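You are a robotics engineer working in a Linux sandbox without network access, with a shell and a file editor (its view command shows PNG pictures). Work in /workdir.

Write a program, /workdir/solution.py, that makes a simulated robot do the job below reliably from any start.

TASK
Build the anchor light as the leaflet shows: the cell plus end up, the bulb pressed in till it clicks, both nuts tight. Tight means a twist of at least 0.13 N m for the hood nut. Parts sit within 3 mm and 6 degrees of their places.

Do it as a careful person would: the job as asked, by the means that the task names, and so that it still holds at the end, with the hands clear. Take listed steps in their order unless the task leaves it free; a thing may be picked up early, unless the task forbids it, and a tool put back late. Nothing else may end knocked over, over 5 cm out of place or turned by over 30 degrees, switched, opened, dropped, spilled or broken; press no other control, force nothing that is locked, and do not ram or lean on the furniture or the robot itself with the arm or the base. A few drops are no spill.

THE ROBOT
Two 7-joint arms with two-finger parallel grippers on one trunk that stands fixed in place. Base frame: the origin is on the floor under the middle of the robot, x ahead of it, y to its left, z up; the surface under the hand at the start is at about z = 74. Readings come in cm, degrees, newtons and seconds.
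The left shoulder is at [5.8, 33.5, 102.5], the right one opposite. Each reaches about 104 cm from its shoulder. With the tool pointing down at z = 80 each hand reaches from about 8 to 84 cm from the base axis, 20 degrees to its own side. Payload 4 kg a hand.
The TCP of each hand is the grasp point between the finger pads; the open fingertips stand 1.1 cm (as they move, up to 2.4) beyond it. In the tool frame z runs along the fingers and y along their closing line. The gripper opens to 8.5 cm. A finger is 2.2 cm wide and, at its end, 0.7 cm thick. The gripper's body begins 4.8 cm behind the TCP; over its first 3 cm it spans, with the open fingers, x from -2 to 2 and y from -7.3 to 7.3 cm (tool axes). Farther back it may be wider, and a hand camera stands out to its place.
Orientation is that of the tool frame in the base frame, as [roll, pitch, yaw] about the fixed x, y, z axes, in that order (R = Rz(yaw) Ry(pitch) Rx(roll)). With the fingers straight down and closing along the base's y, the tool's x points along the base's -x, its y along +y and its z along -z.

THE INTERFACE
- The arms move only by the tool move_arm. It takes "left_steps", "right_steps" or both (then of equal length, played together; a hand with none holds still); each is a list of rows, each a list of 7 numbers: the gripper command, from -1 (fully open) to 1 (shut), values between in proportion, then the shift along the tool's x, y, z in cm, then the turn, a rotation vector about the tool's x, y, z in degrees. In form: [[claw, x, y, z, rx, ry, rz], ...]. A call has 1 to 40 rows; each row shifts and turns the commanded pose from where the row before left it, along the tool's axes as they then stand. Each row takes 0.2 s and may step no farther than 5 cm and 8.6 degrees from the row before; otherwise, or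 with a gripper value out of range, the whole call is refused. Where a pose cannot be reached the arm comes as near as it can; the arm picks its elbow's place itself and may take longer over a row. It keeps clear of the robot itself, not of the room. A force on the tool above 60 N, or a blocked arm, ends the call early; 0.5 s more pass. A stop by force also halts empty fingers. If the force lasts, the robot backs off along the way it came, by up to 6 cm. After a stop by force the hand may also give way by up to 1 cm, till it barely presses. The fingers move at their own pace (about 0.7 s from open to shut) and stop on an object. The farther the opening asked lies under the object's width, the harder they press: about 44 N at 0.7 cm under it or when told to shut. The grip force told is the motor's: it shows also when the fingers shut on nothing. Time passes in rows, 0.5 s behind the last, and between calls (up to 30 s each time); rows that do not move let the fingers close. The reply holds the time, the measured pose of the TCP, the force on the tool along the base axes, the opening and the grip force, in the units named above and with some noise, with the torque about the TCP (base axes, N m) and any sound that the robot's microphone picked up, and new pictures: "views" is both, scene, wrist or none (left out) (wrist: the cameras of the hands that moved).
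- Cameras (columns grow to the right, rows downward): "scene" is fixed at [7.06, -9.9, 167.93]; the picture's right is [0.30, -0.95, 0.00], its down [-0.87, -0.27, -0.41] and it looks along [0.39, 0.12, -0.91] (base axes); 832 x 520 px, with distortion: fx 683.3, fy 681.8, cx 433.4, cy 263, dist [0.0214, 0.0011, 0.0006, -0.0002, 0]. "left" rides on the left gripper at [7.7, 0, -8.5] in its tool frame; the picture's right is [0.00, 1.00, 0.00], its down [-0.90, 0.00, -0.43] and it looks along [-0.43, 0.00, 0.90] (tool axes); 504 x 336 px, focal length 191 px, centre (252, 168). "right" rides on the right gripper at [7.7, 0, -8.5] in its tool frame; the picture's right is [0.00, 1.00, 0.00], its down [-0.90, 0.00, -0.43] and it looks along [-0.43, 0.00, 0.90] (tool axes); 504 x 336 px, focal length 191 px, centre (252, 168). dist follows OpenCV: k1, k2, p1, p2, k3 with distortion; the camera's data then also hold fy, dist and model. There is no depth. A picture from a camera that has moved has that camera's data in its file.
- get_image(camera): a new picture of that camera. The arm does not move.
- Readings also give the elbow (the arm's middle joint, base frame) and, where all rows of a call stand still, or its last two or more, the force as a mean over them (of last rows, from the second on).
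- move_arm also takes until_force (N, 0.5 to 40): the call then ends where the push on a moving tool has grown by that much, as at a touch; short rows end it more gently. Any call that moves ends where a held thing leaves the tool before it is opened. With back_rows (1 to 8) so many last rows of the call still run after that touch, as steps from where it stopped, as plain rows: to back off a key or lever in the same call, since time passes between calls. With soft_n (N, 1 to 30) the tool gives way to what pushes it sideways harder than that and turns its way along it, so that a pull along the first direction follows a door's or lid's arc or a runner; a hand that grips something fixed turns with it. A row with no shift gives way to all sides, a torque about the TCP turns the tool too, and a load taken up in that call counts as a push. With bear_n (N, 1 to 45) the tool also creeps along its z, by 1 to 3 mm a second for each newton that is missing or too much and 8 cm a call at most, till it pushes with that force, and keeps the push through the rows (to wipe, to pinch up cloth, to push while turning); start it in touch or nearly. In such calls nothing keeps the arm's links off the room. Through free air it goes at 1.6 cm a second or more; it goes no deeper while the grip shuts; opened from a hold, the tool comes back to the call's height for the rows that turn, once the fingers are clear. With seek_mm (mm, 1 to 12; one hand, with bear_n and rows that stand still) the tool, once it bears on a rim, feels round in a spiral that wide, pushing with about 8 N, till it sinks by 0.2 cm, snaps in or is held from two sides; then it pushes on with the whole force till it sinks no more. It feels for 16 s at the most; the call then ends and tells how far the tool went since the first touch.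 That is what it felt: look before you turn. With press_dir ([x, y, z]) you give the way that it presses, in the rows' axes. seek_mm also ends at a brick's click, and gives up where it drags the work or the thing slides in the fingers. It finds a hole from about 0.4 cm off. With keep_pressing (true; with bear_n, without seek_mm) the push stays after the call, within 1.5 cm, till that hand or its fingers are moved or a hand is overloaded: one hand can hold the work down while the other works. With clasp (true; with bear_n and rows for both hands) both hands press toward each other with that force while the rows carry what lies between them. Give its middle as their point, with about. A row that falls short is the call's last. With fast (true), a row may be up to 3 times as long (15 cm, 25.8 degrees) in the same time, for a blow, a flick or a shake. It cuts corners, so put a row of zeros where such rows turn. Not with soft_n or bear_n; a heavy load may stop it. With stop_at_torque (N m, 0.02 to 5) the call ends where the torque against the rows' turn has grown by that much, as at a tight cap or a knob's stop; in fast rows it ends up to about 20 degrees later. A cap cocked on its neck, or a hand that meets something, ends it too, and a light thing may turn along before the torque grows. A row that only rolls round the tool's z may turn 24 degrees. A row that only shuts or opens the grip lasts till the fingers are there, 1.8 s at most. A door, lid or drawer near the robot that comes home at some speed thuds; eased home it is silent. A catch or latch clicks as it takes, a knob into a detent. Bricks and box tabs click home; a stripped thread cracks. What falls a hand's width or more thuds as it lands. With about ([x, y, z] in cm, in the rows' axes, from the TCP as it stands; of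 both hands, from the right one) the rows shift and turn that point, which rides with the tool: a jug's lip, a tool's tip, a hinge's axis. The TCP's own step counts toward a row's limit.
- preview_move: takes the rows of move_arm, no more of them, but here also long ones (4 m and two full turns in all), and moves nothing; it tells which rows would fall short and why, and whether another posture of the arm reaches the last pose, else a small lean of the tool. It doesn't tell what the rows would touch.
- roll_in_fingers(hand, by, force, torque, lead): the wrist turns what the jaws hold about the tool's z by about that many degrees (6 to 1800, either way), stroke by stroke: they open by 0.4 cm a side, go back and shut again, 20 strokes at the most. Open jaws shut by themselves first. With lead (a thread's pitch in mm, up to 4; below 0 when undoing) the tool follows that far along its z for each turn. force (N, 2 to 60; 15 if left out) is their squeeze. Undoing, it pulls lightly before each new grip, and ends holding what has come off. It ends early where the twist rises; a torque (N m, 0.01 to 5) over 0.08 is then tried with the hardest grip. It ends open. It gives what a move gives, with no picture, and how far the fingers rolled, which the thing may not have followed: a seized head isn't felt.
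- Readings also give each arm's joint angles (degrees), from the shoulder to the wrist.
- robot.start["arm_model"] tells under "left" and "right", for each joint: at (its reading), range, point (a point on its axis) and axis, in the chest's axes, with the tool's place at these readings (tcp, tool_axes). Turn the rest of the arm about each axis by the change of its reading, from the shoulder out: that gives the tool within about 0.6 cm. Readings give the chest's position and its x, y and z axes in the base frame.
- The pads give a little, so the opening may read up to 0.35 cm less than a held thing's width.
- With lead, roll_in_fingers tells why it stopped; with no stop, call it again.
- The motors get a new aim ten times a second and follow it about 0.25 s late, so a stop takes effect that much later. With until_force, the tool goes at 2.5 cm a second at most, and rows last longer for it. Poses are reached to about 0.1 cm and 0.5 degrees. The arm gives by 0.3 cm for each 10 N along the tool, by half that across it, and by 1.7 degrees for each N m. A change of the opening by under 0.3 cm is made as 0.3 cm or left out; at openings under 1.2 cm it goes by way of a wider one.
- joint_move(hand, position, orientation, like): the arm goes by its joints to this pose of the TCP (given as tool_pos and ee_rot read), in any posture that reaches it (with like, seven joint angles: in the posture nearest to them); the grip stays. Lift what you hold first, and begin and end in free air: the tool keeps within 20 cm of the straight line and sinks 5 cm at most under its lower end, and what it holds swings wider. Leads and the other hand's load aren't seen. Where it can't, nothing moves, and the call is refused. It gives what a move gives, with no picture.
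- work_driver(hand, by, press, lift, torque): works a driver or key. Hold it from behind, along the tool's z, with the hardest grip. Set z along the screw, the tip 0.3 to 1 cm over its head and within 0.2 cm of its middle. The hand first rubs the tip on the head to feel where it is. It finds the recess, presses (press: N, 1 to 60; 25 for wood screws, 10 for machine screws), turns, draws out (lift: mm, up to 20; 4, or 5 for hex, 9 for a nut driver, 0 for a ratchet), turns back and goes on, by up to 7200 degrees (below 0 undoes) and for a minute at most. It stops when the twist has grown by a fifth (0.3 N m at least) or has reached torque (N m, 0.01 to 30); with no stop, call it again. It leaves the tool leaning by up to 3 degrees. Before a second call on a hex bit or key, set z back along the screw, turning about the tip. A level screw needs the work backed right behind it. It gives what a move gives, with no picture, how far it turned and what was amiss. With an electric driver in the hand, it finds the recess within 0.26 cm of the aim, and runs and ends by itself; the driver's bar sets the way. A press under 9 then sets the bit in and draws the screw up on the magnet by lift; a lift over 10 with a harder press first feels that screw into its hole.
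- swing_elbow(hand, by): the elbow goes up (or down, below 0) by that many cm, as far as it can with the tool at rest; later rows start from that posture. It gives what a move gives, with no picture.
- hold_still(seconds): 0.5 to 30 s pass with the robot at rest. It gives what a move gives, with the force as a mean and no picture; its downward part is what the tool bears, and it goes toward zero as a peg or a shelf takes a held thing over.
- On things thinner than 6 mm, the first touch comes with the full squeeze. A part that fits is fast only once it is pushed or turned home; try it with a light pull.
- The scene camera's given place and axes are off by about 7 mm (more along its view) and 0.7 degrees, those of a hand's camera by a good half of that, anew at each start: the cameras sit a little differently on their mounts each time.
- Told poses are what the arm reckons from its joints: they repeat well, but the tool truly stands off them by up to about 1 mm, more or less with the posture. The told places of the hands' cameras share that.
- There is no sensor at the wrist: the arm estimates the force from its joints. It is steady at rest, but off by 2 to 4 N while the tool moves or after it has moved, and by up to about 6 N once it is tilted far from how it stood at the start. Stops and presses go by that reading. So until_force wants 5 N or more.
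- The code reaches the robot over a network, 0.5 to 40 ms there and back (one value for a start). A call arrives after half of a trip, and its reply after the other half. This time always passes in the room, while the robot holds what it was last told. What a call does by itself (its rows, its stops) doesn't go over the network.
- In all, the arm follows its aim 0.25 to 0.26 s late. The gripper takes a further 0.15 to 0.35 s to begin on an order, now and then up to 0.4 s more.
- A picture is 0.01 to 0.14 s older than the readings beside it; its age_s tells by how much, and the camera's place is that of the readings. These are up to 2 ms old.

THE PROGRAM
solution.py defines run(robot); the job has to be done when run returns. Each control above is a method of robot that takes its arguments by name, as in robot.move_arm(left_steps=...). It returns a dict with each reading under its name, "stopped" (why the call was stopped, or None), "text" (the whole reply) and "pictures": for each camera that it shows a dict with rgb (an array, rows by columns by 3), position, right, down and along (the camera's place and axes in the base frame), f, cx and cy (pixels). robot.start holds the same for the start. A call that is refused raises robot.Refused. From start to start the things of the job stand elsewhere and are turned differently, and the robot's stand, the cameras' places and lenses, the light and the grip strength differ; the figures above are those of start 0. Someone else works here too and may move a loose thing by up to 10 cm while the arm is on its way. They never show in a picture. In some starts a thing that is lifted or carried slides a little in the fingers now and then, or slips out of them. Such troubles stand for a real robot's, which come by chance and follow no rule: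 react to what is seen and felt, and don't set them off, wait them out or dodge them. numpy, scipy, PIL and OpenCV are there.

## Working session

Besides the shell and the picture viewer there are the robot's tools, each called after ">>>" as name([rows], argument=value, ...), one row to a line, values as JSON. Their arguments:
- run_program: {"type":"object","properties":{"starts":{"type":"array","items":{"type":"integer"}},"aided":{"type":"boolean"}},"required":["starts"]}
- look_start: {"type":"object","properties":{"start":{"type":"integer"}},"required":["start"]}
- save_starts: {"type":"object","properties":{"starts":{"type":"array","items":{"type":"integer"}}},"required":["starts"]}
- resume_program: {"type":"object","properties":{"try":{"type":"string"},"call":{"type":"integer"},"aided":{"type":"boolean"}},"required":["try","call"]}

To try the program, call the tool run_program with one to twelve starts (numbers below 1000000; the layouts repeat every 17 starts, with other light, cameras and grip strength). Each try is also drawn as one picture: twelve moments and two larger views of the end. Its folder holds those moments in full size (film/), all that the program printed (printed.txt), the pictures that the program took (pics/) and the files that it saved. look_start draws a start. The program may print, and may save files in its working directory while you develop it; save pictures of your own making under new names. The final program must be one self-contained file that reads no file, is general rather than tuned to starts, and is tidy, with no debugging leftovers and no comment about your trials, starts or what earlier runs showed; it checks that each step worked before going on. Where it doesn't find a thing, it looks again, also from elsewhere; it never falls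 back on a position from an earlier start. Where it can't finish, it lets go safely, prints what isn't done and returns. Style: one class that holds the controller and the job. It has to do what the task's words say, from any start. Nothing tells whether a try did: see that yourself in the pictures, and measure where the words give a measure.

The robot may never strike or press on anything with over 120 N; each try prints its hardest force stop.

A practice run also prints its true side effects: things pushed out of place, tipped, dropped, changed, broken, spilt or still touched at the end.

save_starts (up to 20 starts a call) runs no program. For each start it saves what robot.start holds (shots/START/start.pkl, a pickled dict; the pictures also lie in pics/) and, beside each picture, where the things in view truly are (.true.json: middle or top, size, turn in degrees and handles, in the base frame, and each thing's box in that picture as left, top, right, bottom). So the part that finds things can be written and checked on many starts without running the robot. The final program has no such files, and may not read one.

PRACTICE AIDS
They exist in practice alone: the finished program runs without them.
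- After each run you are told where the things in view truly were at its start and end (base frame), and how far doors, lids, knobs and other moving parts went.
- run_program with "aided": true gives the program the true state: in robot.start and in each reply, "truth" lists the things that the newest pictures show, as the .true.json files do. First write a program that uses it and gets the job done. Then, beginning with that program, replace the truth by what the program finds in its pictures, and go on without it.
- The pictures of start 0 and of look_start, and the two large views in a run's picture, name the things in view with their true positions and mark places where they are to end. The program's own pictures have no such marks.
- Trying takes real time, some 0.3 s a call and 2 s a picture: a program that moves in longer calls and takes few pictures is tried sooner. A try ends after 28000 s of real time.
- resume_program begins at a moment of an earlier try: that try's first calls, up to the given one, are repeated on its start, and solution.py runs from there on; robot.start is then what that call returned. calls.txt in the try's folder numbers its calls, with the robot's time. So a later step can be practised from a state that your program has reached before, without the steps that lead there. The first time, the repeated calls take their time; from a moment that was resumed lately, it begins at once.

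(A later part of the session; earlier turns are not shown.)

```bash
cd /workdir; cat src/a_head.py src/b1_models.py src/b2_image.py
```

```text
"""Builds the anchor light in the leaflet's order: cell, deck, bulb, lens, hood, two nuts.

Lengths are in cm and angles in degrees. A pose is a 4x4 matrix in the robot's base frame.
Every thing has a shape, made of convex solids, in a frame of its own: the origin lies in the
middle of its foot and z points to the end that is up in the finished light. The same shapes
serve to find the things in the hand cameras' pictures and to keep the hands clear of them.
"""
from functools import lru_cache, partial
from itertools import product
from types import SimpleNamespace as Record

import cv2
import numpy as np
from scipy.optimize import least_squares
from scipy.spatial import ConvexHull
from scipy.spatial.transform import Rotation


# ---------------------------------------------------------------------------------- geometry

def pose(place=(0, 0, 0), turn=(0, 0, 0)):
    """The pose at a place, turned by a rotation vector."""
    result = np.eye(4)
    result[:3, :3] = Rotation.from_rotvec(turn, degrees=True).as_matrix()
    result[:3, 3] = place
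    return result


def yawed(angle):
    return pose(turn=(0, 0, angle))


def pitched(angle):
    return pose(turn=(0, angle, 0))


def shifted(frame, x=0.0, y=0.0, z=0.0):
    """The pose moved along the base's axes."""
    result = frame.copy()
    result[:3, 3] += x, y, z
    return result


def turn_of(frame):
    return Rotation.from_matrix(frame[:3, :3]).as_rotvec(degrees=True)


def carry(frame, points):
    """Points given in a frame, in the coordinates in which that frame is given."""
    return np.asarray(points) @ frame[:3, :3].T + frame[:3, 3]


def heading(vector):
    return np.degrees(np.arctan2(vector[1], vector[0]))


def wrap(angle):
    return (angle + 180) % 360 - 180


def unit(vectors):
    return vectors / np.maximum(np.linalg.norm(vectors, axis=-1, keepdims=True), 1e-9)


inverse, length = np.linalg.inv, np.linalg.norm
DOWN = pitched(180)


def ring(radius, z, x=0.0, y=0.0, corners=32):
    angles = np.arange(corners) * 2 * np.pi / corners
    return np.c_[x + radius * np.cos(angles), y + radius * np.sin(angles), np.full(corners, z)]


def solid(paint, *outlines):
    """The convex hull of some points: its planes, and points along its edges and over its faces.

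    Each of these points comes with its edge's direction and the normals of the two faces there.
    """
    hull = ConvexHull(np.vstack(outlines))
    normals, samples = hull.equations[:, :3], []
    for face, corner in product(range(len(normals)), range(3)):
        other = hull.neighbors[face, corner]
        if face < other:
            a, b = hull.points[np.delete(hull.simplices[face], corner)]
            count = int(np.ceil(length(b - a) / 0.4))
            samples += [[a + (b - a) * (i + 0.5) / count, (b - a) / count, normals[face],
                         normals[other]] for i in range(count)]
    points, steps, left, right = np.array(samples).transpose(1, 0, 2)
    corners, middle = hull.points[hull.vertices], (hull.min_bound + hull.max_bound) / 2
    return Record(paint=paint, planes=np.unique(hull.equations.round(4), axis=0), corners=corners,
                  middle=middle, radius=length(corners - middle, axis=1).max(), points=points,
                  steps=steps, left=left, right=right, crease=(left * right).sum(1) < 0.6)


def lathe(paint, *profile, x=0.0, y=0.0):
    """A round solid from (radius, height) pairs."""
    corners = 32 if max(radius for radius, _ in profile) > 0.6 else 16
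    return solid(paint, *[ring(radius, z, x, y, corners) for radius, z in profile])


def box(x, y, z):
    return np.array(list(product(x, y, z)), float)


def flange(paint, radius, ear, heights):
    """The plate of the deck or hood: a disc drawn out to an ear at each rod."""
    return solid(paint, *[ring(r, z, x) for z in heights
                          for r, x in ((radius, 0), (ear, ROD), (ear, -ROD))])


def hole(radius, z, x=0.0):
    return lathe('hole', (radius, z), (radius, z + 0.01), x=x)


def distance(piece, points):
    """About how near some points come to a solid; below zero if one is inside."""
    return (points @ piece.planes[:, :3].T + piece.planes[:, 3]).max(1).min()


def cloud(shape):
    """Points over a shape's surface, thinned to about one every half centimetre."""
    points = np.vstack([piece.points for piece in shape])
    return points[np.unique((points / 0.45).round(), axis=0, return_index=True)[1]]


# --------------------------------------------------------------------------- the kit, the robot

TABLE_Z, BOARD_Z = 74.0, 74.9

# In the board's frame, whose origin is the middle of its top and whose x points from the robot.
BOARD_HALF = np.array([15.0, 24.0])
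LINE_HALF = np.array([14.59, 23.57])                # the white line round it
LETTERS, LETTERS_HALF = (-13.7, 18.0), (1.2, 6.0)   # the print inside that line
TABLE_FRONT = -31.0                                 # no part lies nearer to the robot than this
LEAFLET_FOOT, LEAFLET_SLOPE, LEAFLET_TOP = 17.4, 0.55, 101.0    # it leans back behind the board

ROD = 4.1       # from the light's axis to each rod
SHAPES = {
    'fixtures': [solid('wood', box((-4.37, 4.37), (-6.5, 6.5), (0, 0.45))),
                 lathe('wood', (1.55, 0), (1.55, 0.8), x=-7.4, y=19.0),
                 *[lathe('wood', (0.3, 0), (0.3, 0.8), x=x, y=-20.4) for x in (-3.2, -10.1)]],
    'base': [solid('brass', box((-5.58, 5.58), (-3.55, 3.55), (0, 0.5))),
             lathe('brass', (2.97, 0.5), (2.97, 5.0)), hole(1.7, 5.0),
             *[lathe('brass', (0.3, 0.5), (0.3, 14.95), x=x) for x in (-ROD, ROD)]],
    'cell': [lathe('blue', (1.64, 0), (1.64, 4.2)), lathe('pale', (1.64, 4.2), (1.64, 5.95)),
             lathe('pale', (0.45, 5.95), (0.45, 6.1))],
    'deck': [lathe('dark', (3.0, 0), (3.0, 1.9)), flange('dark', 3.45, 0.9, (1.9, 2.2)),
             lathe('dark', (2.3, 2.2), (2.2, 2.65)), lathe('pale', (1.24, 2.65), (1.24, 4.0)),
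             hole(0.72, 4.0), hole(0.38, 2.2, -ROD), hole(0.38, 2.2, ROD)],
    'bulb': [lathe('pale', (0.7, 0), (0.7, 1.76)),
             lathe('yellow', (0.94, 1.76), (0.94, 3.95), (0.8, 4.35), (0.5, 4.6), (0.1, 4.7))],
    'lens': [lathe('glass', (2.76, 0), (2.76, 6.2)), lathe('bore', (2.33, -0.01), (2.33, 0)),
             lathe('bore', (2.33, 6.2), (2.33, 6.21))],
    'hood': [lathe('brass', (2.3, 0), (2.3, 0.6)), flange('brass', 3.47, 0.9, (0.6, 0.95)),
             lathe('brass', (2.78, 1.0), (1.1, 2.0)),
             lathe('brass', (1.45, 2.8), (1.45, 3.35), (0.9, 3.6)),
             hole(0.38, 0.95, -ROD), hole(0.38, 0.95, ROD)],
    'nut': [lathe('pale', (0.65, 0), (0.65, 0.75)), lathe('pale', (1.02, 0.75), (1.02, 2.0)),
            hole(0.3, -0.01), hole(0.3, 2.0)],
}
CLOUDS = {name: cloud(shape) for name, shape in SHAPES.items()}
HEIGHTS = {name: max(piece.corners[:, 2].max() for piece in SHAPES[name]) for name in SHAPES}
RADII = {'cell': 1.7, 'deck': 3.4, 'bulb': 1.1, 'lens': 2.8, 'hood': 3.4, 'nut': 1.0}
EARED = 'deck', 'hood'

# How far a thing may move and turn, along and about x, y and z, when it is fitted to pictures.
LEVEL, LEANING = (2, 2, 0.03, 0.2, 0.2, 30), (2, 2, 0.1, 3, 3, 30)
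NESTED, IN_HAND = (0.2, 0.2, 0.01, 0.05, 0.05, 0.15), (0.03, 0.01, 0.1, 0.1, 0.5, 0.5)

# Colours as means and spreads of (blueness, tint, log brightness), in a picture that is balanced
# so that the board has the colour BOARD_RGB.
BOARD_RGB = np.array([100, 122, 102], np.float32)
PAINTS = {
    'board': ((-0.16, -0.26, 4.8), (0.03, 0.03, 0.25)),
    'wood': ((-0.45, 0.08, 5.05), (0.08, 0.035, 0.3)),
    'blue': ((0.42, -0.16, 4.0), (0.14, 0.08, 0.35)),
    'brass': ((-0.85, -0.04, 4.7), (0.25, 0.07, 0.45)),
    'yellow': ((-0.6, -0.15, 5.1), (0.12, 0.05, 0.35)),
    'dark': ((-0.11, 0.03, 4.1), (0.05, 0.05, 0.4)),
    'pale': ((-0.15, 0.02, 5.0), (0.1, 0.05, 0.4)),
    'glass': ((-0.17, -0.12, 4.85), (0.07, 0.07, 0.17)),
    'bore': ((-0.17, -0.12, 4.85), (0.07, 0.07, 0.17)),
    'hole': ((-0.12, 0.02, 3.5), (0.15, 0.1, 0.5)),
}

# For each part: the paint that marks it and the height of that paint's middle when it rests; the
# tilts at which it can rest; its width where it is held and how far under that the jaws aim; the
# heights on it of the fingertips when it is taken from its top and of the grip when it is taken
# from its side; how high its foot is over the board once it is seated, how much higher it is
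# where it first meets the light, and how near its full depth it has to go to count as seated.
PARTS = {
    'cell': Record(paint='blue', level=2.0, tilts=(0, 90, 180), width=3.3, squeeze=1.5,
                   tips=4.8, side=4.2, seat=0.5, entry=4.5, margin=1.0),
    'deck': Record(paint='dark', level=2.0, tilts=(0,), width=2.4, squeeze=1.5,
                   tips=2.75, side=None, seat=5.0, entry=8.1, margin=0.8),
    'bulb': Record(paint='yellow', level=1.0, tilts=(0, 90), width=1.9, squeeze=0.3,
                   tips=2.5, side=3.3, seat=7.3, entry=1.7, margin=0.8),
    'lens': Record(paint='glass', level=3.0, tilts=(0, 90), width=5.5, squeeze=0.4,
                   tips=4.45, side=4.2, seat=7.2, entry=4.7, margin=0.27),
    'hood': Record(paint='brass', level=1.3, tilts=(0,), width=2.9, squeeze=1.5,
                   tips=2.35, side=None, seat=12.9, entry=1.5, margin=0.3),
    'nut': Record(paint='pale', level=1.7, tilts=(0, 90, 180), width=2.0, squeeze=0.75,
                  tips=0.9, side=1.7, seat=14.4, entry=0.6, margin=0.3),
}
ORDER = 'cell', 'deck', 'bulb', 'lens', 'hood', 'nut', 'nut'
LIKELY = 0.42           # the least likeness at which a thing that is sought counts as found
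PLAUSIBLE = 0.3         # the least at which it counts as being where it is expected
SPREADS = 1.0, 1.5, 0.6     # how far to the sides the hands go in a first survey and in later ones
ROOMY = 1.8             # more room than this round the hand is no gain
STROKE = 90             # how far a nut is turned with one grip
FLAT = 45               # from one of its flats to the next
PITCH = 0.1             # how far it sinks in a turn
AJAR = 2.75             # the opening at which the fingers pass round it and miss the hood's knob
TWIST = 0.27            # N m; a nut is tight from 0.13 on, and the reading is noisy

SIDE = {'left': 1, 'right': -1}
FULL_GAP = 8.51
SHOULDER = np.array([5.8, 33.5, 102.5])         # the left one
UPPER_ARM, FOREARM, WRIST = 42.1, 31.4, 31.0    # the last from the wrist's bend to the TCP
ELBOW_UP = [-40, 20, -25, 80, 10, 80, 95]       # joint angles of either arm at rest


def centre(thing):
    return carry(thing.pose, (0, 0, HEIGHTS[thing.name] / 2))


def tilt_of(thing):
    return np.degrees(np.arccos(np.clip(thing.pose[2, 2], -1, 1)))


def overlap(thing, other):
    """How deep one thing would reach into another."""
    points = np.vstack([CLOUDS[thing.name], [piece.middle for piece in SHAPES[thing.name]]])
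    points = carry(inverse(other.pose) @ thing.pose, points)
    return -min(distance(piece, points) for piece in SHAPES[other.name])


def is_round(name, frame):
    """Whether a thing in some pose looks the same from all sides."""
    return name not in ('base', *EARED) and abs(frame[2, 2]) > 0.7


def directions(name, tilt):
    """The yaws at which to try a part's shape on a picture."""
    if tilt == 90:
        return range(0, 360, 24)
    return range(0, 180, 12) if name in EARED else (0,)


def stances(name, frames):
    """The poses of a part that look like the given ones and keep y, the line to grip on, level."""
    return [frame @ yawed(spin) for frame in frames
            for spin in range(0, 360, 10 if is_round(name, frame) else 180)]


def holds(name):
    """The ways to hold a part: the tool's pose in its frame, the width between the pads, and
    whether it can be seated so. A slant of 0 comes from its top, 90 from its side."""
    facts, top = PARTS[name], HEIGHTS[name]

    def hold(height, slant=0, depth=0.0, aside=0.0, roll=0, width=facts.width, spin=0):
        tool = (pose((0, 0, height), (0, 0, spin)) @ pitched(slant) @ yawed(roll) @ DOWN
                @ pose((-aside, 0, depth - fingertip(width))))
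        seats = slant == 0 or name == 'bulb' and not roll
        return Record(tool=tool, width=round(width, 1), seats=seats)

    if name in EARED:
        return ([hold(facts.tips, spin=spin) for spin in range(0, 180, 10)]
                + [hold(facts.tips + 0.4, slant, spin=spin)
                   for slant, spin in product((-20, 20), range(0, 180, 30))])
    result, radius = [hold(facts.tips)], min(facts.width / 2, 1.7)
    for sign in (1, -1):
        result += [hold(facts.side, sign * slant, radius - 0.5, sign * 0.45)
                   for slant in (20, 35, 45, 55, 70)]
        result += [hold(top * share, sign * 90, radius / 2) for share in (0.26, 0.45, 0.65, 0.9)]
        if 180 in facts.tilts:      # from its foot
            result += [hold(top / 2, sign * slant, radius - 0.9) for slant in (125, 135, 145)]
        if radius < 1.2:            # by its ends
            result += [hold(top / 2, sign * 90, radius / 2, aside, roll, top)
                       for aside, roll in product((-0.9, -0.5, 0.5, 0.9), (90, 270))]
    return result


def cost_of(plan):
    return plan.start.cost + plan.end.cost


def claw(opening):
    """The gripper's command for an opening."""
    return float(np.clip(1 - 2 * opening / FULL_GAP, -1, 1))


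def row(opening, change=np.eye(4)):
    """A row of move_arm that makes a change of pose."""
    return [claw(opening), *change[:3, 3].tolist(), *turn_of(change).tolist()]


def fingertip(gap):
    """How far the fingertips stand beyond the TCP at an opening."""
    return np.interp(gap, (2.0, 4.2, 5.6, 7.0, FULL_GAP), (2.35, 2.2, 1.95, 1.6, 1.1))


@lru_cache(maxsize=None)
def hand_shape(gap):
    """The hand and wrist in the tool frame; the fingers and their links come first."""
    tip, pad = fingertip(gap), gap / 2
    finger = [box((-1.1, 1.1), (pad, pad + 0.7), (tip,)),
              box((-1.1, 1.1), (pad, pad + 1.5), (tip - 0.9, tip - 3.75))]
    link = [box((-1.4, 1.4), (pad, pad + 2.0), (tip - 3.75,)),
            box((-2, 2), (pad - 0.3, pad + 3.2), (tip - 5.3,)),
            box((-2, 2), (0.5, max(6.4, pad + 3)), (-7,)), box((-2, 2), (0, 4.5), (-10,))]
    pieces = [np.vstack(piece) * (1, side, 1) for piece in (finger, link) for side in (1, -1)]
    pieces += [np.vstack([ring(3.8, z, corners=12) for z in (-7.8, -15)]),
               np.vstack([ring(4.9, z, corners=12) for z in (-15, -36)]),
               box((-6, 10.3), (-1.9, 1.9), (-12, -7.8)), box((0, 8), (-4.5, 4.5), (-21, -14))]
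    return [solid('finger' if i < 2 else 'hand', piece) for i, piece in enumerate(pieces)]


def swing_twist(hand, tool):
    """A tool's lean (a rotation vector) and its yaw, counted so that the wrist never winds up."""
    axis = np.cross((0, 0, -1), tool[:3, 2])
    swing = unit(axis) * np.degrees(np.arctan2(length(axis), -tool[2, 2]))
    middle = 130 * SIDE[hand]
    return np.r_[swing, middle + wrap(heading((pose(turn=-swing) @ tool @ DOWN)[:, 0]) - middle)]


def between(hand, start, end, step, turn):
    """The poses after start up to end, at most so many cm and degrees apart."""
    a, b = swing_twist(hand, start), swing_twist(hand, end)
    way = end[:3, 3] - start[:3, 3]
    count = max(1, int(np.ceil(max(length(way) / step,
                                   (length((b - a)[:3]) + abs(b - a)[3]) / turn))))
    poses = []
    for share in np.arange(1, count + 1) / count:
        angles = a + (b - a) * share
        poses.append(pose(start[:3, 3] + way * share, angles[:3]) @ yawed(angles[3]) @ DOWN)
    return poses


def strain(hand, tool):
    """How awkward a pose is for an arm with its elbow up; infinite where it is out of reach."""
    shoulder = SHOULDER * (1, SIDE[hand], 1)
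    wrist = carry(tool, (0, 0, -WRIST))
    reach = length(wrist - shoulder)
    if not 25 < reach < UPPER_ARM + FOREARM - 0.7:
        return np.inf
    along = (wrist - shoulder) / reach
    up = unit(np.array([0, 0, 1]) - along * along[2])
    out = 0.95 * up + 0.31 * SIDE[hand] * np.cross(up, along)
    near = (UPPER_ARM ** 2 - FOREARM ** 2 + reach ** 2) / (2 * reach)
    elbow = shoulder + along * near + out * np.sqrt(UPPER_ARM ** 2 - near ** 2)
    forearm = unit(wrist - elbow) @ tool[:3, :3]
    bend, roll = np.degrees(np.arccos(forearm[2])), heading(forearm)
    twist = swing_twist(hand, tool)[3] - 130 * SIDE[hand]
    if bend > 112 or abs(roll) > 150 or abs(twist) > 145:
        return np.inf
    return ((reach - 48) / 20) ** 2 + ((bend - 60) / 45) ** 4 + (roll ** 4 + twist ** 4) / 130 ** 4


# ---------------------------------------------------------------------------------- pictures

def sample(image, pixels):
    """An image's values at an array of (column, row) positions."""
    flat = np.asarray(pixels, np.float32).reshape(-1, 2)
    padded = np.resize(flat, (len(flat) // 1024 + 1, 1024, 2))
    values = cv2.remap(image, padded, None, cv2.INTER_LINEAR, borderMode=cv2.BORDER_REPLICATE)
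    return values.reshape(-1, *image.shape[2:])[:len(flat)].reshape(*pixels.shape[:-1],
                                                                   *image.shape[2:])


def hidden(points, eye, shape):
    """Which points an eye cannot see because a solid of the shape lies between."""
    result = np.zeros(len(points), bool)
    rays = unit(points - eye)
    for piece in shape:
        way = piece.middle - eye
        near = (rays @ way) ** 2 > way @ way - piece.radius ** 2
        if piece.paint not in ('hole', 'bore') and near.any():
            outside = points[near] @ piece.planes[:, :3].T + piece.planes[:, 3] + 0.04
            rate = (eye - points[near]) @ piece.planes[:, :3].T
            share = -outside / np.where(rate == 0, 1e-9, rate)
            result[near] |= (np.where(rate < 0, share, 0).max(1, initial=0)
                             < np.where(rate >= 0, share, 1).min(1, initial=1))
    return result


def bright_line(image, pixels, normals, reach):
    """How far along each normal a thin bright line lies, and how much brighter it is."""
    offsets = np.arange(-reach - 2, reach + 2.1, 0.25)
    places = pixels[:, None] + normals[:, None] * offsets[:, None]
    profile = sample(cv2.GaussianBlur(image, (0, 0), 0.7), places)
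    ridge = profile[:, 8:-8] - np.maximum(profile[:, :-16], profile[:, 16:])
    weights = np.maximum(ridge - 0.3 * ridge.max(1, keepdims=True), 0) + 1e-9
    weights *= abs(offsets[8:-8] - offsets[8:-8][ridge.argmax(1), None]) < 1.5
    return weights @ offsets[8:-8] / weights.sum(1), ridge.max(1)


def grain_of(dx, dy, blur):
    """The direction of a picture's slopes at each pixel, as a vector at twice their angle."""
    xx, yy, xy = (cv2.GaussianBlur(np.atleast_3d(a * b).sum(2), (0, 0), blur)
                  for a, b in ((dx, dx), (dy, dy), (dx, dy)))
    return np.dstack([xx - yy, 2 * xy]) / (xx + yy + 0.015 ** 2)[..., None]


def agreement(grain, pixels, normals):
    """How well the grain at some pixels agrees with lines that have these normals (-1 to 1)."""
    doubled = np.c_[normals[:, 0] ** 2 - normals[:, 1] ** 2, 2 * normals.prod(1)]
    return (sample(grain, pixels) * doubled).sum(-1)


def picture_maps(rgb, balance):
    """What the fits need of a picture: its slopes, its coarse and fine grain, and its paints."""
    detail, kernel = np.log(rgb.mean(2) + 20), np.float32([[-0.5, 0.5], [-0.5, 0.5]])
    detail -= cv2.GaussianBlur(detail, (0, 0), 1.0)
    fine = grain_of(cv2.filter2D(detail, -1, kernel), cv2.filter2D(detail, -1, kernel.T), 1.2)
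    rgb = cv2.GaussianBlur(rgb, (0, 0), 0.7)
    clipped, burnt = rgb[..., 0] > 247, (rgb > (247, 247, 195)).all(2)
    red, green, blue = cv2.split(rgb * balance)
    grey = (red + green + blue) / 3
    layers = np.dstack([0.7 * grey, 1.2 * (red - green), 0.8 * (green - blue)])
    scale = 8 * (cv2.GaussianBlur(grey, (0, 0), 4) + 20)[..., None]
    dx, dy = (cv2.Sobel(layers, -1, *order) / scale for order in ((1, 0), (0, 1)))
    red, green, blue = (np.log(layer + 8) for layer in (red, green, blue))
    colour = np.dstack([blue - green, red - green + 0.4 * (blue - green), green])
    density = {}
    for paint, (mean, spread) in PAINTS.items():
        errors = (colour - mean) / spread
        errors[clipped, 1] = errors[clipped, 1].clip(0)     # it may be redder than it looks
        density[paint] = np.exp(-0.5 * (errors ** 2).sum(2)) / np.prod(spread)
    density['yellow'][burnt] = density['pale'][burnt] = 100
    ground = density['board'] + density['wood']
    paints = {paint: np.float32(own / (own + ground + 20)) for paint, own in density.items()}
    paints['none'] = np.float32(ground / (ground + 20))
    return Record(dx=dx, dy=dy, grain=grain_of(dx, dy, 0.8), fine=fine, paints=paints)


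def nearest_edge(maps, pixels, normals, reach):
    """How far along each normal the nearest strong edge lies, and how clear it is (0 to 1)."""
    offsets = np.linspace(-2.5, 2.5, 21) * reach
    places = pixels[:, None] + normals[:, None] * offsets[:, None]
    dx, dy = sample(maps.dx, places), sample(maps.dy, places)
    nx, ny = normals.T[..., None, None]
    square, along = ((dx * nx + dy * ny) ** 2).sum(2), ((dx * ny - dy * nx) ** 2).sum(2)
    weights = np.maximum(square - along, 0) * np.exp(-0.5 * (offsets / reach) ** 2) + 1e-12
    peak = weights.max(1)
    return weights @ offsets / weights.sum(1), np.sqrt(peak / (peak + 0.03 ** 2))


def features(name, eye):
    """What an eye sees of a shape: points along its edges with their steps, and painted points.

    The points of the paint 'none' lie just outside its outline.
    """
    shape, edges, faces, around = SHAPES[name], [], [], []
    for piece in shape:
        sight = eye - piece.points
        left, right = (sight * piece.left).sum(1), (sight * piece.right).sum(1)
        outline = left * right < 0
        edges.append(np.hstack([piece.points, piece.steps])[outline | piece.crease & (left > 0)])
        face = piece.points[~piece.crease & (left > 0.3 * length(eye))][::7]
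        faces.append((piece.paint, face[~hidden(face, eye, shape)]))
        around.append((piece.points + 0.35 * unit(piece.left + piece.right))[outline][::3])
    edges, around = np.vstack(edges), np.vstack(around)
    edges = edges[(length(edges[:, 3:], axis=1) > 0.05) & ~hidden(edges[:, :3], eye, shape)]
    faces.append(('none', around[~hidden(2 * around - eye, eye, shape)]))
    return edges[:, :3], edges[:, 3:], faces
```

```bash
cd /workdir; cat src/c_motion.py src/d_calib.py src/e_find.py
```

```text
class AnchorLightBuilder:
    """Holds the robot's controls, what is known of the things on the table, and the job."""

    def __init__(self, robot):
        self.robot = robot
        self.readings = dict(robot.start)
        self.opening = {hand: self.gap(hand) for hand in SIDE}
        self.mount = {}
        for hand in SIDE:
            picture, camera = robot.start['pictures'][hand], np.eye(4)
            camera[:3] = np.array([picture[k] for k in ('right', 'down', 'along', 'position')]).T
            self.mount[hand] = inverse(self.tool(hand)) @ camera
        self.green = {}         # the board's colour in each camera, to balance its pictures by
        self.board = None       # the pose of the middle of the board's top
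        self.things = []        # the board's fixtures, the base and the parts
        self.light = []         # the base and the parts that are seated on it
        self.held = None        # the part in the fingers
        self.snapped = False    # whether the part in work has been heard to click

    # ------------------------------------------------------------------------------ the arms

    def call(self, control, **arguments):
        """Works one of the robot's controls and notes its readings and what it has heard."""
        try:
            reply = getattr(self.robot, control)(**arguments)
        except self.robot.Refused as refusal:
            raise RuntimeError(f'{control} was refused: {refusal}') from refusal
        self.readings.update(reply)
        self.snapped |= 'heard: snap' in reply['text']
        return reply

    def tool(self, hand):
        turn = Rotation.from_euler('xyz', self.readings[hand + '_ee_rot'], degrees=True)
        return pose(self.readings[hand + '_tool_pos'], turn.as_rotvec(degrees=True))

    def gap(self, hand):
        return self.readings[hand + '_finger_gap']

    def rows(self, hand, path, step, turn):
        """The rows of move_arm that lead from the tool's pose through the poses of a path."""
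        rows, last = [], self.tool(hand)
        for end in path:
            for tool in between(hand, last, end, step, turn):
                rows.append(row(self.opening[hand], inverse(last) @ tool))
                last = tool
        return rows

    def move(self, hand, *path, step=3.5, turn=8.0, **options):
        """Moves through some poses. Only a touch that the options ask for may end it early."""
        rows = self.rows(hand, path, step, turn)
        for first in range(0, len(rows), 40):
            reply = self.call('move_arm', **{hand + '_steps': rows[first:first + 40]}, **options)
            if reply['stopped']:
                break
        if reply['stopped'] and not (options and 'asked' in reply['stopped']):
            raise RuntimeError(f'the {hand} arm stopped: {reply["stopped"]}')
        return reply

    def grip(self, hand, opening):
        self.opening[hand] = opening
        self.move(hand, self.tool(hand))

    def lower(self, hand, end, step, force):
        """Goes down to a pose or to a touch; returns how far above the pose the tool ends."""
        self.move(hand, end, step=step, until_force=force)
        return self.tool(hand)[2, 3] - end[2, 3]

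    def lift(self, hand, height):
        self.move(hand, shifted(self.tool(hand), z=height), step=1.2)

    def reachable(self, hand, *path):
        """Whether an arm can follow a path once the other one is out of the way."""
        self.make_way(hand)
        rows = self.rows(hand, path, 25, 35)
        try:
            reply = self.robot.preview_move(**{hand + '_steps': rows})
        except self.robot.Refused:
            return False
        return 'every row is in reach' in reply['text']

    def ground(self, points):
        """The height of the board or table under some points."""
        on_board = (abs(carry(inverse(self.board), points)[..., :2]) < BOARD_HALF).all(-1)
        return np.where(on_board, BOARD_Z, TABLE_Z)

    def obstacles(self, *ignored):
        """Points on everything that stands up from the board or table."""
        edge = np.linspace(-1, 1, 81)
        rim = np.vstack([box(edge, (-1, 1), (0,)), box((-1, 1), edge, (0,))]) * (*BOARD_HALF, 0)
        return np.vstack([carry(self.board, rim)]
                         + [carry(thing.pose, CLOUDS[thing.name]) for thing in self.things
                            if not any(thing is other for other in (self.held, *ignored))])

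    def room(self, shape, tools, obstacles):
        """How near each piece of a shape comes, at some poses, to obstacles, ground or leaflet.

        It counts up to ROOMY. A finger's height is well known, so that counts threefold.
        """
        rooms = np.full(len(shape), ROOMY)
        for tool in tools:
            points = carry(inverse(tool), obstacles)
            for i, piece in enumerate(shape):
                corners = carry(tool, piece.corners)
                behind = carry(inverse(self.board), corners)[:, 0] - LEAFLET_FOOT
                leaflet = np.maximum(LEAFLET_SLOPE * (corners[:, 2] - TABLE_Z) - behind,
                                     corners[:, 2].min() - LEAFLET_TOP).min()
                height = (corners[:, 2] - self.ground(corners)).min()
                near = points[((points > piece.corners.min(0) - rooms[i])
                               & (points < piece.corners.max(0) + rooms[i])).all(1)]
                rooms[i] = min(rooms[i], leaflet, height * (3 if piece.paint == 'finger' else 1),
                               distance(piece, near) if len(near) else ROOMY)
                if rooms[i] <= 0:
                    return rooms
        return rooms

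    def outline(self, hand):
        """The hand as it is now, with what it holds."""
        shape = hand_shape(round(self.gap(hand), 1))
        if self.held is not None:
            shape = shape + [solid('load', carry(self.held.in_hand, CLOUDS[self.held.name][::3]))]
        return shape

    def route(self, hand, end):
        """The lowest poses over the tool and over an end between which the way is clear."""
        shape, obstacles = self.outline(hand), self.obstacles()
        corners = np.vstack([piece.corners for piece in shape])
        for height in (7.5, 10.5, 13.5, 16, 18, 21, 24, 28):
            ends = [shifted(tool, z=max(0, BOARD_Z + height - carry(tool, corners)[:, 2].min()))
                    for tool in (self.tool(hand), end)]
            if self.room(shape, between(hand, *ends, 1.5, 6), obstacles).min() > 1.5:
                break
        return ends

    def travel(self, hand, end):
        """Goes to a pose by a safe way, with the other arm out of the way."""
        self.make_way(hand)
        up, over = self.route(hand, end)
        self.move(hand, up, over, over)
        if length(self.tool(hand)[:3, 3] - over[:3, 3]) > 1.0:
            raise RuntimeError(f'the {hand} arm falls short of its aim')
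        if over[2, 3] > end[2, 3] and self.lower(hand, end, 0.5, 12) > 0.5:
            raise RuntimeError(f'the {hand} hand met something on its way down')

    def make_way(self, hand):
        self.park('right' if hand == 'left' else 'left')

    def park(self, hand):
        """Takes an arm to its own side, high over the table, with its elbow up."""
        rest = pose((40, 48 * SIDE[hand], 108), (0, 0, 90 * SIDE[hand])) @ DOWN
        if length(self.tool(hand)[:3, 3] - rest[:3, 3]) < 2:
            return
        if self.board is None:
            here = self.tool(hand)
            self.move(hand, shifted(here, x=min(0, 42 - here[0, 3]), z=110 - here[2, 3]))
        else:
            self.move(hand, *self.route(hand, rest), rest)
        if self.board is None or self.readings[hand + '_elbow'][2] < 130:
            angles = Rotation.from_matrix(rest[:3, :3]).as_euler('xyz', degrees=True)
            self.call('joint_move', hand=hand, position=rest[:3, 3].tolist(),
                      orientation=angles.tolist(), like=ELBOW_UP)

    # --------------------------------------------------------------------------- the cameras

    def look(self, hand):
        """A picture from a hand's camera, with the hand at rest."""
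        self.call('hold_still', seconds=0.5)
        picture = self.robot.get_image(camera=hand)['pictures'][hand]
        return Record(hand=hand, tool=self.tool(hand), gap=self.gap(hand), f=picture['f'],
                      centre=np.array([picture['cx'], picture['cy']]) - 0.5,
                      rgb=picture['rgb'].astype(np.float32), maps=None)

    def camera(self, view):
        return view.tool @ self.mount[view.hand]

    def pixels(self, view, points):
        seen = carry(inverse(self.camera(view)), points)
        return seen[..., :2] / np.maximum(seen[..., 2:], 0.01) * view.f + view.centre

    def across(self, view, points, steps):
        """Where an edge's points lie in a picture, its normals there and its steps' lengths."""
        pixels = self.pixels(view, points)
        along = (self.pixels(view, points + 0.01 * steps) - pixels) * 100
        return pixels, unit(along)[..., ::-1] * (1, -1), length(along, axis=-1)

    def screens(self, view, things):
        """The poses and shapes of the fingers and of some things, as they may block a view."""
        return ([(view.tool, hand_shape(round(view.gap, 1))[:5])]
                + [(thing.pose, SHAPES[thing.name]) for thing in things])

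    def in_sight(self, view, points, things=()):
        """Which points are in the picture and hidden neither by the fingers nor by some things."""
        pixels, eye = self.pixels(view, points), self.camera(view)[:3, 3]
        seen = ((pixels > 3) & (pixels < np.array(view.rgb.shape[1::-1]) - 4)).all(-1)
        for frame, shape in self.screens(view, things):
            back = inverse(frame)
            seen[seen] = ~hidden(carry(back, points[seen]), carry(back, eye), shape)
        return seen

    def find_board(self, view):
        """The board's rough pose from the green in a picture, or None."""
        xs, ys, steps = np.arange(10, 100, 0.5), np.arange(-60, 60, 0.5), np.arange(-30, 30.1, 0.5)
        cells, offsets = box(xs, ys, (BOARD_Z,)), box(steps, steps, (0,))
        red, green, blue = sample(view.rgb, self.pixels(view, cells)).T
        votes = np.where((green > 1.04 * red) & (green > blue), 1, -1) * self.in_sight(view, cells)
        best = 0.4, None
        for yaw in range(-20, 21, 2):
            mask = (abs(carry(yawed(-yaw), offsets)[:, :2]) <= BOARD_HALF).all(1)
            match = cv2.filter2D(np.float32(votes).reshape(len(xs), -1), -1,
                                 np.float32(mask / mask.sum()).reshape(len(steps), -1),
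                                 borderType=cv2.BORDER_CONSTANT)
            if match.max() > best[0]:
                best = match.max(), pose(cells[match.argmax()], (0, 0, yaw))
        return best[1]

    def calibrate(self, hand, views):
        """Fits the board's pose and the camera's place on the hand to the board's white line."""
        edge, told, rough = np.linspace(-0.97, 0.97, 70), self.mount[hand], self.board
        line = np.vstack([box(edge, (-1, 1), (0,)), box((-1, 1), edge, (0,))]) * (*LINE_HALF, 0)
        steps = np.repeat([[1, 0, 0], [0, 1, 0]], 2 * len(edge), axis=0)

        def misses(values):
            self.mount[hand] = told @ pose(values[:3], values[3:6])
            self.board = rough @ pose((*values[6:8], 0), (0, 0, values[8]))
            return np.concatenate(
                [((self.pixels(view, carry(self.board, points)) - pixels) * normals).sum(1)
                 for view, points, pixels, normals in found] + [values[:6]])

        values = np.zeros(9)
        for reach in (10, 7, 4, 3, 2, 2):
            found, points = [], carry(self.board, line)
            for view in views:
                pixels, normals, _ = self.across(view, points, steps @ self.board[:3, :3].T)
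                offsets, strength = bright_line(view.rgb[..., 2], pixels, normals, reach)
                good = self.in_sight(view, points) & (strength > 8)
                found.append((view, line[good], (pixels + normals * offsets[:, None])[good],
                              normals[good]))
            values = least_squares(misses, values, loss='cauchy', f_scale=reach / 7).x
            errors = abs(misses(values))
        if len(errors) < 200 or np.median(errors) > 0.5:
            self.mount[hand], self.board = told, rough
            raise RuntimeError(f'the {hand} camera does not make out the line round the board')
        field = carry(self.board, box(*[np.linspace(-0.9, 0.9, 20)] * 2, (0,)) * (*BOARD_HALF, 0))
        self.green[hand] = np.median(np.vstack(
            [sample(view.rgb, self.pixels(view, field))[self.in_sight(view, field)]
             for view in views]), axis=0)

    # ------------------------------------------------------------------------ finding things

    def maps(self, view):
        if view.maps is None:
            view.maps = picture_maps(view.rgb, BOARD_RGB / self.green[view.hand])
        return view.maps

    def others(self, thing):
        return [other for other in self.things if other is not thing]

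    def sighting(self, thing, view):
        """The edges and painted points of a thing that a view shows, in the base frame."""
        eye = carry(inverse(thing.pose), self.camera(view)[:3, 3])
        points, steps, faces = features(thing.name, eye)
        paints = np.array([paint for paint, face in faces for _ in face])
        everything = carry(thing.pose, np.vstack([points] + [face for _, face in faces]))
        seen = self.in_sight(view, everything, self.others(thing))
        edge, face = seen[:len(points)], seen[len(points):]
        return Record(points=everything[:len(points)][edge], faces=everything[len(points):][face],
                      steps=steps[edge] @ thing.pose[:3, :3].T, paints=paints[face])

    def likeness(self, thing, views, offsets=np.zeros((1, 3))):
        """How well the views show a thing's edges and paints (up to 1), for some shifts of it."""
        sums, counts = np.zeros((3, len(offsets))), np.array([15.0, 5.0, 5.0])
        for view in views:
            seen, maps = self.sighting(thing, view), self.maps(view)
            _, normals, lengths = self.across(view, seen.points, seen.steps)
            pixels = self.pixels(view, seen.points + offsets[:, None])
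            sums[0] += agreement(maps.grain, pixels, normals) @ lengths
            counts[0] += lengths.sum()
            for paint in set(seen.paints):
                pixels = self.pixels(view, seen.faces[seen.paints == paint] + offsets[:, None])
                sums[1 + (paint == 'none')] += sample(maps.paints[paint], pixels).sum(1)
                counts[1 + (paint == 'none')] += pixels.shape[1]
        result = (np.array([0.55, 0.3, 0.15]) / counts) @ sums
        if thing.name == 'nut':
            if not is_round('nut', thing.pose):
                result += 0.25 * self.knurl(thing, views, offsets)
            place = carry(inverse(self.board), centre(thing))[:2]
            if (abs(place - LETTERS) < LETTERS_HALF).all():
                result -= 0.1       # the white letters look somewhat like a nut
        return result

    def knurl(self, nut, views, offsets):
        """How well the fine lines on a lying nut run along its axis, for some shifts of it."""
        head, total, count = SHAPES['nut'][1], np.zeros(len(offsets)), 3
        for view in views:
            eye = carry(inverse(nut.pose), self.camera(view)[:3, 3])
            facing = (abs(head.steps[:, 2]) > 0.3) & (head.left @ unit(eye) > 0.7)
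            points = carry(nut.pose, head.points[facing])
            points = points[self.in_sight(view, points, self.others(nut))]
            _, normals, _ = self.across(view, points, nut.pose[:3, 2])
            pixels = self.pixels(view, points + offsets[:, None]) + 0.5
            total += agreement(self.maps(view).fine, pixels, normals).sum(1)
            count += len(points)
        return total / count

    def fit(self, things, views, slack, frame):
        """Moves some things, as one, so that their edges lie on those in the views.

        slack tells how far they may be expected to move and turn along and about a frame's axes.
        """
        values = np.zeros(6)
        places = [inverse(frame) @ thing.pose for thing in things]
        for reach in (1.8, 1.4, 1.2, 1, 1, 0.8, 0.8):
            rows, wanted = [np.diag(1 / np.array(slack))], [-values / slack]
            for thing, view in product(things, views):
                seen = self.sighting(thing, view)
                pixels, normals, lengths = self.across(view, seen.points, seen.steps)
                offsets, clarity = nearest_edge(self.maps(view), pixels, normals, reach)
                weights = clarity * np.sqrt(np.minimum(lengths, 3) / (1 + (offsets / reach) ** 2))
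                arms = np.radians(seen.points - frame[:3, 3])
                ways = [*frame[:3, :3].T, *[np.cross(axis, arms) for axis in frame[:3, :3].T]]
                rates = [((self.pixels(view, seen.points + 0.01 * way) - pixels) * normals).sum(1)
                         for way in ways]
                rows.append(np.array(rates).T * 100 * weights[:, None])
                wanted.append(1.4 * offsets * weights)
            values += np.linalg.lstsq(np.vstack(rows), np.concatenate(wanted), rcond=None)[0]
            for thing, place in zip(things, places):
                thing.pose = frame @ pose(values[:3], values[3:]) @ place

    def resting(self, name, place, tilt, yaw):
        """The pose in which a part rests over a place, perhaps leaning on the board's edge."""
        above = pose((place[0], place[1], 0))
        turned = yawed(yaw) @ pitched(tilt) @ pose((0, 0, -HEIGHTS[name] / 2))
        corners = [piece.corners for piece in SHAPES[name]]
        points = carry(turned, np.vstack([CLOUDS[name], *corners]))
        points[:, 2] = self.ground(carry(above, points)) - points[:, 2]
        planes = ConvexHull(points).equations
        planes = planes[planes[:, 2] > 0.05]
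        heights = -planes[:, 3] / planes[:, 2]
        lean = np.degrees(np.cross((0, 0, 1), planes[heights.argmin(), :3]))
        if not 4 < length(lean) < 25 or tilt == 90 and abs(lean @ turned[:3, 2]) > 4:
            return shifted(above, z=heights.min()) @ turned
        return shifted(above, z=heights.min()) @ pose(turn=lean) @ turned

    def settle(self, part, views):
        """Fits a resting part to the views; returns its likeness, or 0 if its place is taken.

        Only the board's fixtures may reach into it, as a peg does under the hollow lens.
        """
        level = min(abs(tilt_of(part) - tilt) for tilt in (0, 90, 180)) < 3
        shifts = box(*[np.linspace(-0.4, 0.4, 9)] * 2, (0,))
        part.pose = shifted(part.pose, *shifts[self.likeness(part, views, shifts).argmax()])
        slack = np.array(LEVEL if level else LEANING)
        if is_round(part.name, part.pose):
            slack[5] = 0.01
        self.fit([part], views, slack, pose(centre(part)))
        for other in self.others(part):
            inward = 0.0 if other.name == 'fixtures' else overlap(other, part)
            if max(inward, overlap(part, other)) > 0.35:
                return 0.0
        return self.likeness(part, views)[0]

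    def spots(self, part, views, around, radius):
        """The places, the best first, where the views show most of a part's paint."""
        facts, steps = PARTS[part.name], np.arange(-radius, radius + 0.1, 0.4)
        cells = box(steps + around[0], steps + around[1], (0,))
        cells[:, 2] = self.ground(cells) + facts.level
        total, count = np.zeros(len(cells)), np.full(len(cells), 0.7)
        on_table = carry(inverse(self.board), cells)[:, 0] > TABLE_FRONT
        for view in views:
            free = np.pad(np.ones(np.array(view.rgb.shape[:2]) - 2, np.float32), 1)
            for frame, shape in self.screens(view, self.others(part)):
                for piece in shape:
                    corners = self.pixels(view, carry(frame, piece.corners)).clip(-2000, 2000)
                    cv2.fillConvexPoly(free, cv2.convexHull(corners.round().astype(np.int32)), 0)
            pixels, eye = self.pixels(view, cells), self.camera(view)[:3, 3]
            behind = eye + (cells - eye) * (eye[2] - TABLE_Z) / (eye[2] - cells[:, 2:])
            off_leaflet = carry(inverse(self.board), behind)[:, 0] < LEAFLET_FOOT
            weights = sample(free, pixels) * on_table * off_leaflet
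            total += weights * sample(self.maps(view).paints[facts.paint], pixels)
            count += weights
        heat, size = (total / count).reshape(len(steps), -1), RADII[part.name] / 0.4
        heat = (cv2.GaussianBlur(heat, (0, 0), 0.6 * size)
                - 0.8 * cv2.GaussianBlur(heat, (0, 0), 1.5 * size))
        peaks = np.flatnonzero((heat == cv2.dilate(heat, np.ones((7, 7))))
                               & (heat > max(0.03, 0.3 * heat.max())))
        return cells[peaks[np.argsort(-heat.flat[peaks])][:8]]

    def search(self, part, views, around, radius):
        """Gives a part the pose near a place that the views bear out best; returns its likeness."""
        def trial(near, place, tilt, yaw, step, count):
            shifts = box(*[step * np.arange(-count, count + 1)] * 2, (0,))
            shifts[:, 2] = self.ground(place + shifts) - self.ground(place)
            part.pose = self.resting(part.name, place, tilt, yaw)
            scores = self.likeness(part, near, shifts)
            return Record(score=scores.max(), place=place + shifts[scores.argmax()], tilt=tilt,
                          yaw=yaw, near=near)

        guesses, fits = [], [Record(score=0.0, pose=part.pose)]
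        for spot in [centre(part), *self.spots(part, views, around, radius)]:
            near = [view for view in views if self.in_sight(view, spot[None], self.others(part))[0]]
            near = sorted(near, key=lambda view: length(self.camera(view)[:3, 3] - spot))[:4]
            for tilt in PARTS[part.name].tilts:
                reach = 14 if part.name == 'lens' and tilt == 0 else 5
                guesses += [trial(near, spot, tilt, yaw, 0.25, reach)
                            for yaw in directions(part.name, tilt)]
        guesses.sort(key=lambda guess: -guess.score)
        for guess in guesses[:5] + list({guess.tilt: guess for guess in guesses[::-1]}.values()):
            turns = (0,) if is_round(part.name, pitched(guess.tilt)) else (-8, -4, 0, 4, 8)
            guess = max((trial(guess.near, guess.place, guess.tilt, guess.yaw + turn, 0.1, 4)
                         for turn in turns), key=lambda guess: guess.score)
            part.pose = self.resting(part.name, guess.place, guess.tilt, guess.yaw)
            fits.append(Record(score=self.settle(part, guess.near), pose=part.pose))
        best = max(fits, key=lambda fit: fit.score)
        part.pose = best.pose
        return best.score
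```

```bash
cd /workdir; cat src/f_locate.py src/g_plan.py
```

```text
    def survey(self, spread):
        """Pictures of the whole work area from both hands, whose cameras it calibrates as well."""
        views = []
        for hand, side in SIDE.items():
            self.opening[hand], own = FULL_GAP, []
            if self.board is None:
                self.seek_board(hand)
            for x, y, yaw in ((-6, 5, 10), (-3, 21, 25), (-3, 17, 100), (2, 14, 180), (-3, 8, 250)):
                tool = pose(carry(self.board, (x, y * side * spread, 23))) @ yawed(yaw * side) @ DOWN
                if self.reachable(hand, tool):
                    self.travel(hand, tool)
                    own.append(self.look(hand))
            if hand not in self.green:
                self.calibrate(hand, own)
            views += own
        return views

    def seek_board(self, hand):
        """Looks from high over the table, at one place after another, till the board is seen."""
        self.make_way(hand)
        for x, y in ((42, 8), (36, -4), (48, 16), (50, 0)):
            tool = pose((x, y * SIDE[hand], 105), (0, 0, 20 * SIDE[hand])) @ DOWN
            self.move(hand, tool, tool)
            self.board = self.find_board(self.look(hand))
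            if self.board is not None:
                return
        raise RuntimeError('the board is not to be seen')

    def take_stock(self):
        """Finds the board, the base and the parts; returns the parts in the leaflet's order."""
        for spread in SPREADS:
            try:
                views = self.survey(spread)
            except RuntimeError as trouble:
                print(f'Trouble: {trouble}.')
                continue
            self.light = [Record(name='base', pose=self.board @ yawed(90))]
            self.things = [Record(name='fixtures', pose=self.board), *self.light]
            if self.settle(self.light[0], views) > LIKELY:
                parts = [Record(name=name, pose=None) for name in ORDER]
                for part in sorted(parts, key=lambda part: -RADII[part.name]):
                    self.discover(part, views)
                return parts
        raise LookupError('the base is not to be found in its nest on the board')

    def discover(self, part, views):
        """Looks for a part all over a survey; it stays unknown if no place is likely."""
        self.things, part.pose = self.others(part), self.board
        if self.search(part, views, self.board[:2, 3], 48) > LIKELY - 0.04:
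            self.things.append(part)
        else:
            part.pose = None

    def inspect(self, part):
        """Takes close pictures of a part's last known place from two directions."""
        place, obstacles, options, views = centre(part), self.obstacles(), [], []
        for hand, yaw, height in product(SIDE, range(0, 271, 30), (14, 19, 24)):
            over = pose((*place[:2], BOARD_Z + height), (0, 0, yaw * SIDE[hand]))
            view = Record(hand=hand, tool=over @ pose((1.5, 0, 0)) @ DOWN, gap=FULL_GAP)
            eye, points, blocked = self.camera(view)[:3, 3], place + ring(1, 0, corners=8), 0.0
            for frame, shape in self.screens(view, self.others(part)):
                back = inverse(frame)
                blocked += hidden(carry(back, points), carry(back, eye), shape).mean()
            options.append((strain(hand, view.tool) + 4 * blocked + 0.15 * height, view))
        for cost, view in sorted(options, key=lambda option: option[0]):
            if (cost < np.inf and len(views) < 2
                    and all(seen.tool[:3, 0] @ view.tool[:3, 0] < 0.3 for seen in views)
                    and self.room(hand_shape(FULL_GAP), [view.tool], obstacles).min() > 1.5
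                    and self.reachable(view.hand, view.tool)):
                self.opening[view.hand] = FULL_GAP
                self.travel(view.hand, view.tool)
                views.append(self.look(view.hand))
        return views

    def locate(self, part):
        """Finds where a loose part is now, close by its last place or else anywhere."""
        for spread in (*SPREADS, None):
            for _ in range(2 if part.pose is not None else 0):
                views, last = self.inspect(part), centre(part)
                likeness = self.search(part, views, last, 13)
                if likeness > LIKELY and length(centre(part) - last) < 3:
                    self.keep_track(views, part)
                    return
            if spread:
                views = self.survey(spread)
                self.keep_track(views, part)
                self.discover(part, views)
        raise LookupError(f'the {part.name} is not to be found')

    def keep_track(self, views, known):
        """Follows the other loose parts, where the views show that they have been moved."""
        for part in self.others(known):
            if part.name in PARTS and not any(part is seated for seated in self.light):
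                last, middle = part.pose, centre(part)
                near = [view for view in views if length(view.tool[:3, 3] - middle) < 27
                        and self.in_sight(view, middle[None], self.others(part))[0]]
                if (near and self.likeness(part, near)[0] < PLAUSIBLE
                        and self.search(part, views, middle, 13) < LIKELY + 0.05):
                    part.pose = last

    # ------------------------------------------------------------------------------ planning

    def seats(self, part, hand):
        """The poses in which a part is seated; a nut's are those from which a hand can screw it."""
        seat = self.light[0].pose @ pose((0, 0, PARTS[part.name].seat))
        if part.name != 'nut':
            return stances(part.name, [seat])
        yaw = 90 * SIDE[hand] - 90 + STROKE / 2
        seats = [seat @ pose((x, 0, 0), (0, 0, yaw)) for x in (-ROD, ROD)]
        return [seat for seat in seats
                if all(length(thing.pose[:3, 3] - seat[:3, 3]) > 2 for thing in self.light)]

    def free_places(self, part, tilt):
        """Poses in which a part can rest at the emptiest places on the board."""
        obstacles = self.obstacles(part)[:, :2]

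        def merit(place):
            place = carry(self.board, place)[:2]
            free = min(length(obstacles - place, axis=1).min(), 7)
            return free - 0.02 * length(place - centre(part)[:2])

        places = sorted(box((-9, -4.5, 0, 4.5, 9), (-18, -15, -12, 12, 15, 18), (0,)), key=merit)
        yaws = range(30, 151, 30) if tilt or part.name in EARED else (0,)
        return [self.resting(part.name, carry(self.board, place), tilt, yaw * np.sign(place[1]))
                for place, yaw in product(places[-5:], yaws)]

    def ranked(self, hand, part, hold, choices, plays=(1.2, 0.7), least=(0.1, 0.5)):
        """The best few of some poses of a part for a hand that holds it so, or comes to do so.

        Each comes with a cost and with the opening, by one of the plays wider than the part, at
        which the fingers and the rest of the hand have the least room that is asked for.
        """
        width, obstacles, best = hold.width, self.obstacles(part), []
        options = [Record(pose=choice, tool=choice @ hold.tool) for choice in choices]
        options = [option for option in options if option.tool[2, 2] < -0.3]
        for option in options:
            option.cost = (strain(hand, option.tool) + strain(hand, shifted(option.tool, z=12))
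                           + 4 * (1 + option.tool[2, 2]) ** 2)
        for option in sorted(options, key=lambda option: option.cost):
            if option.cost >= (best[2].cost if len(best) > 2 else np.inf):
                break
            shut = self.room(hand_shape(width), [option.tool], obstacles)
            column = [shifted(option.tool, z=z) for z in (0, 1, 2.5, 4.5, 7, 10, 14)]
            for play in plays if shut.min() > least[0] else ():
                opened = self.room(hand_shape(round(width + play, 1)), column, obstacles)
                fingers, body = np.split(np.minimum(shut, opened), [2])
                if fingers.min() > least[0] and body.min() > least[1]:
                    squeeze = np.r_[np.maximum(1.2 - fingers, 0), ROOMY - body]
                    cost = option.cost + 1.5 * (plays[0] - play) + 2 * squeeze @ squeeze
                    best.append(Record(pose=option.pose, tool=option.tool, cost=cost,
                                       opening=width + play))
            best.sort(key=lambda option: option.cost)
        return best[:3]

    def picks(self, part, frame, ways, least):
        """The plans, the cheapest first, that take a part from a pose by some ways to their ends."""
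        poses = stances(part.name, [frame])
        plans = [Record(hand=way.hand, hold=way.hold, seats=way.seats, start=start, end=end)
                 for way in ways if way.ends
                 for start in self.ranked(way.hand, part, way.hold, poses, (2.2, 1.1, 0.5), least)
                 for end in way.ends]
        return sorted(plans, key=cost_of)[:15]

    def plans(self, part, least):
        """Yields plans to pick a part up, with some least room, and to take it on; the best first.

        It goes to its seat if one hold will do for both. Otherwise it is first stood up at a free
        place or, failing that, laid down there, in a pose from which it gets on well.
        """
        grips = list(product(SIDE, holds(part.name)))
        ways = [Record(hand=hand, hold=hold, seats=True,
                       ends=self.ranked(hand, part, hold, self.seats(part, hand)))
                for hand, hold in grips if hold.seats]
        yield from self.picks(part, part.pose, ways, least)
        for tilt in (0, 90):
            onward = [plan for place in self.free_places(part, tilt)
                      for plan in self.picks(part, place, ways, least)[:1]]
            onward.sort(key=cost_of)
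            poses = stances(part.name, [plan.start.pose for plan in onward[:8]])
            relays = [Record(hand=hand, hold=hold, seats=False,
                             ends=self.ranked(hand, part, hold, poses)) for hand, hold in grips]
            yield from self.picks(part, part.pose, relays, least)
            ways += relays

    def plan(self, part):
        """The best plan for a part that an arm can follow; a narrow one if there is no other."""
        for least in ((0.45, 0.9), (0.2, 0.5)):
            for plan in self.plans(part, least):
                stops = product((plan.start.tool, plan.end.tool), (14, 0, 14))
                if self.reachable(plan.hand, *[shifted(tool, z=z) for tool, z in stops]):
                    return plan
        raise RuntimeError(f'no hand can get at the {part.name}')
```

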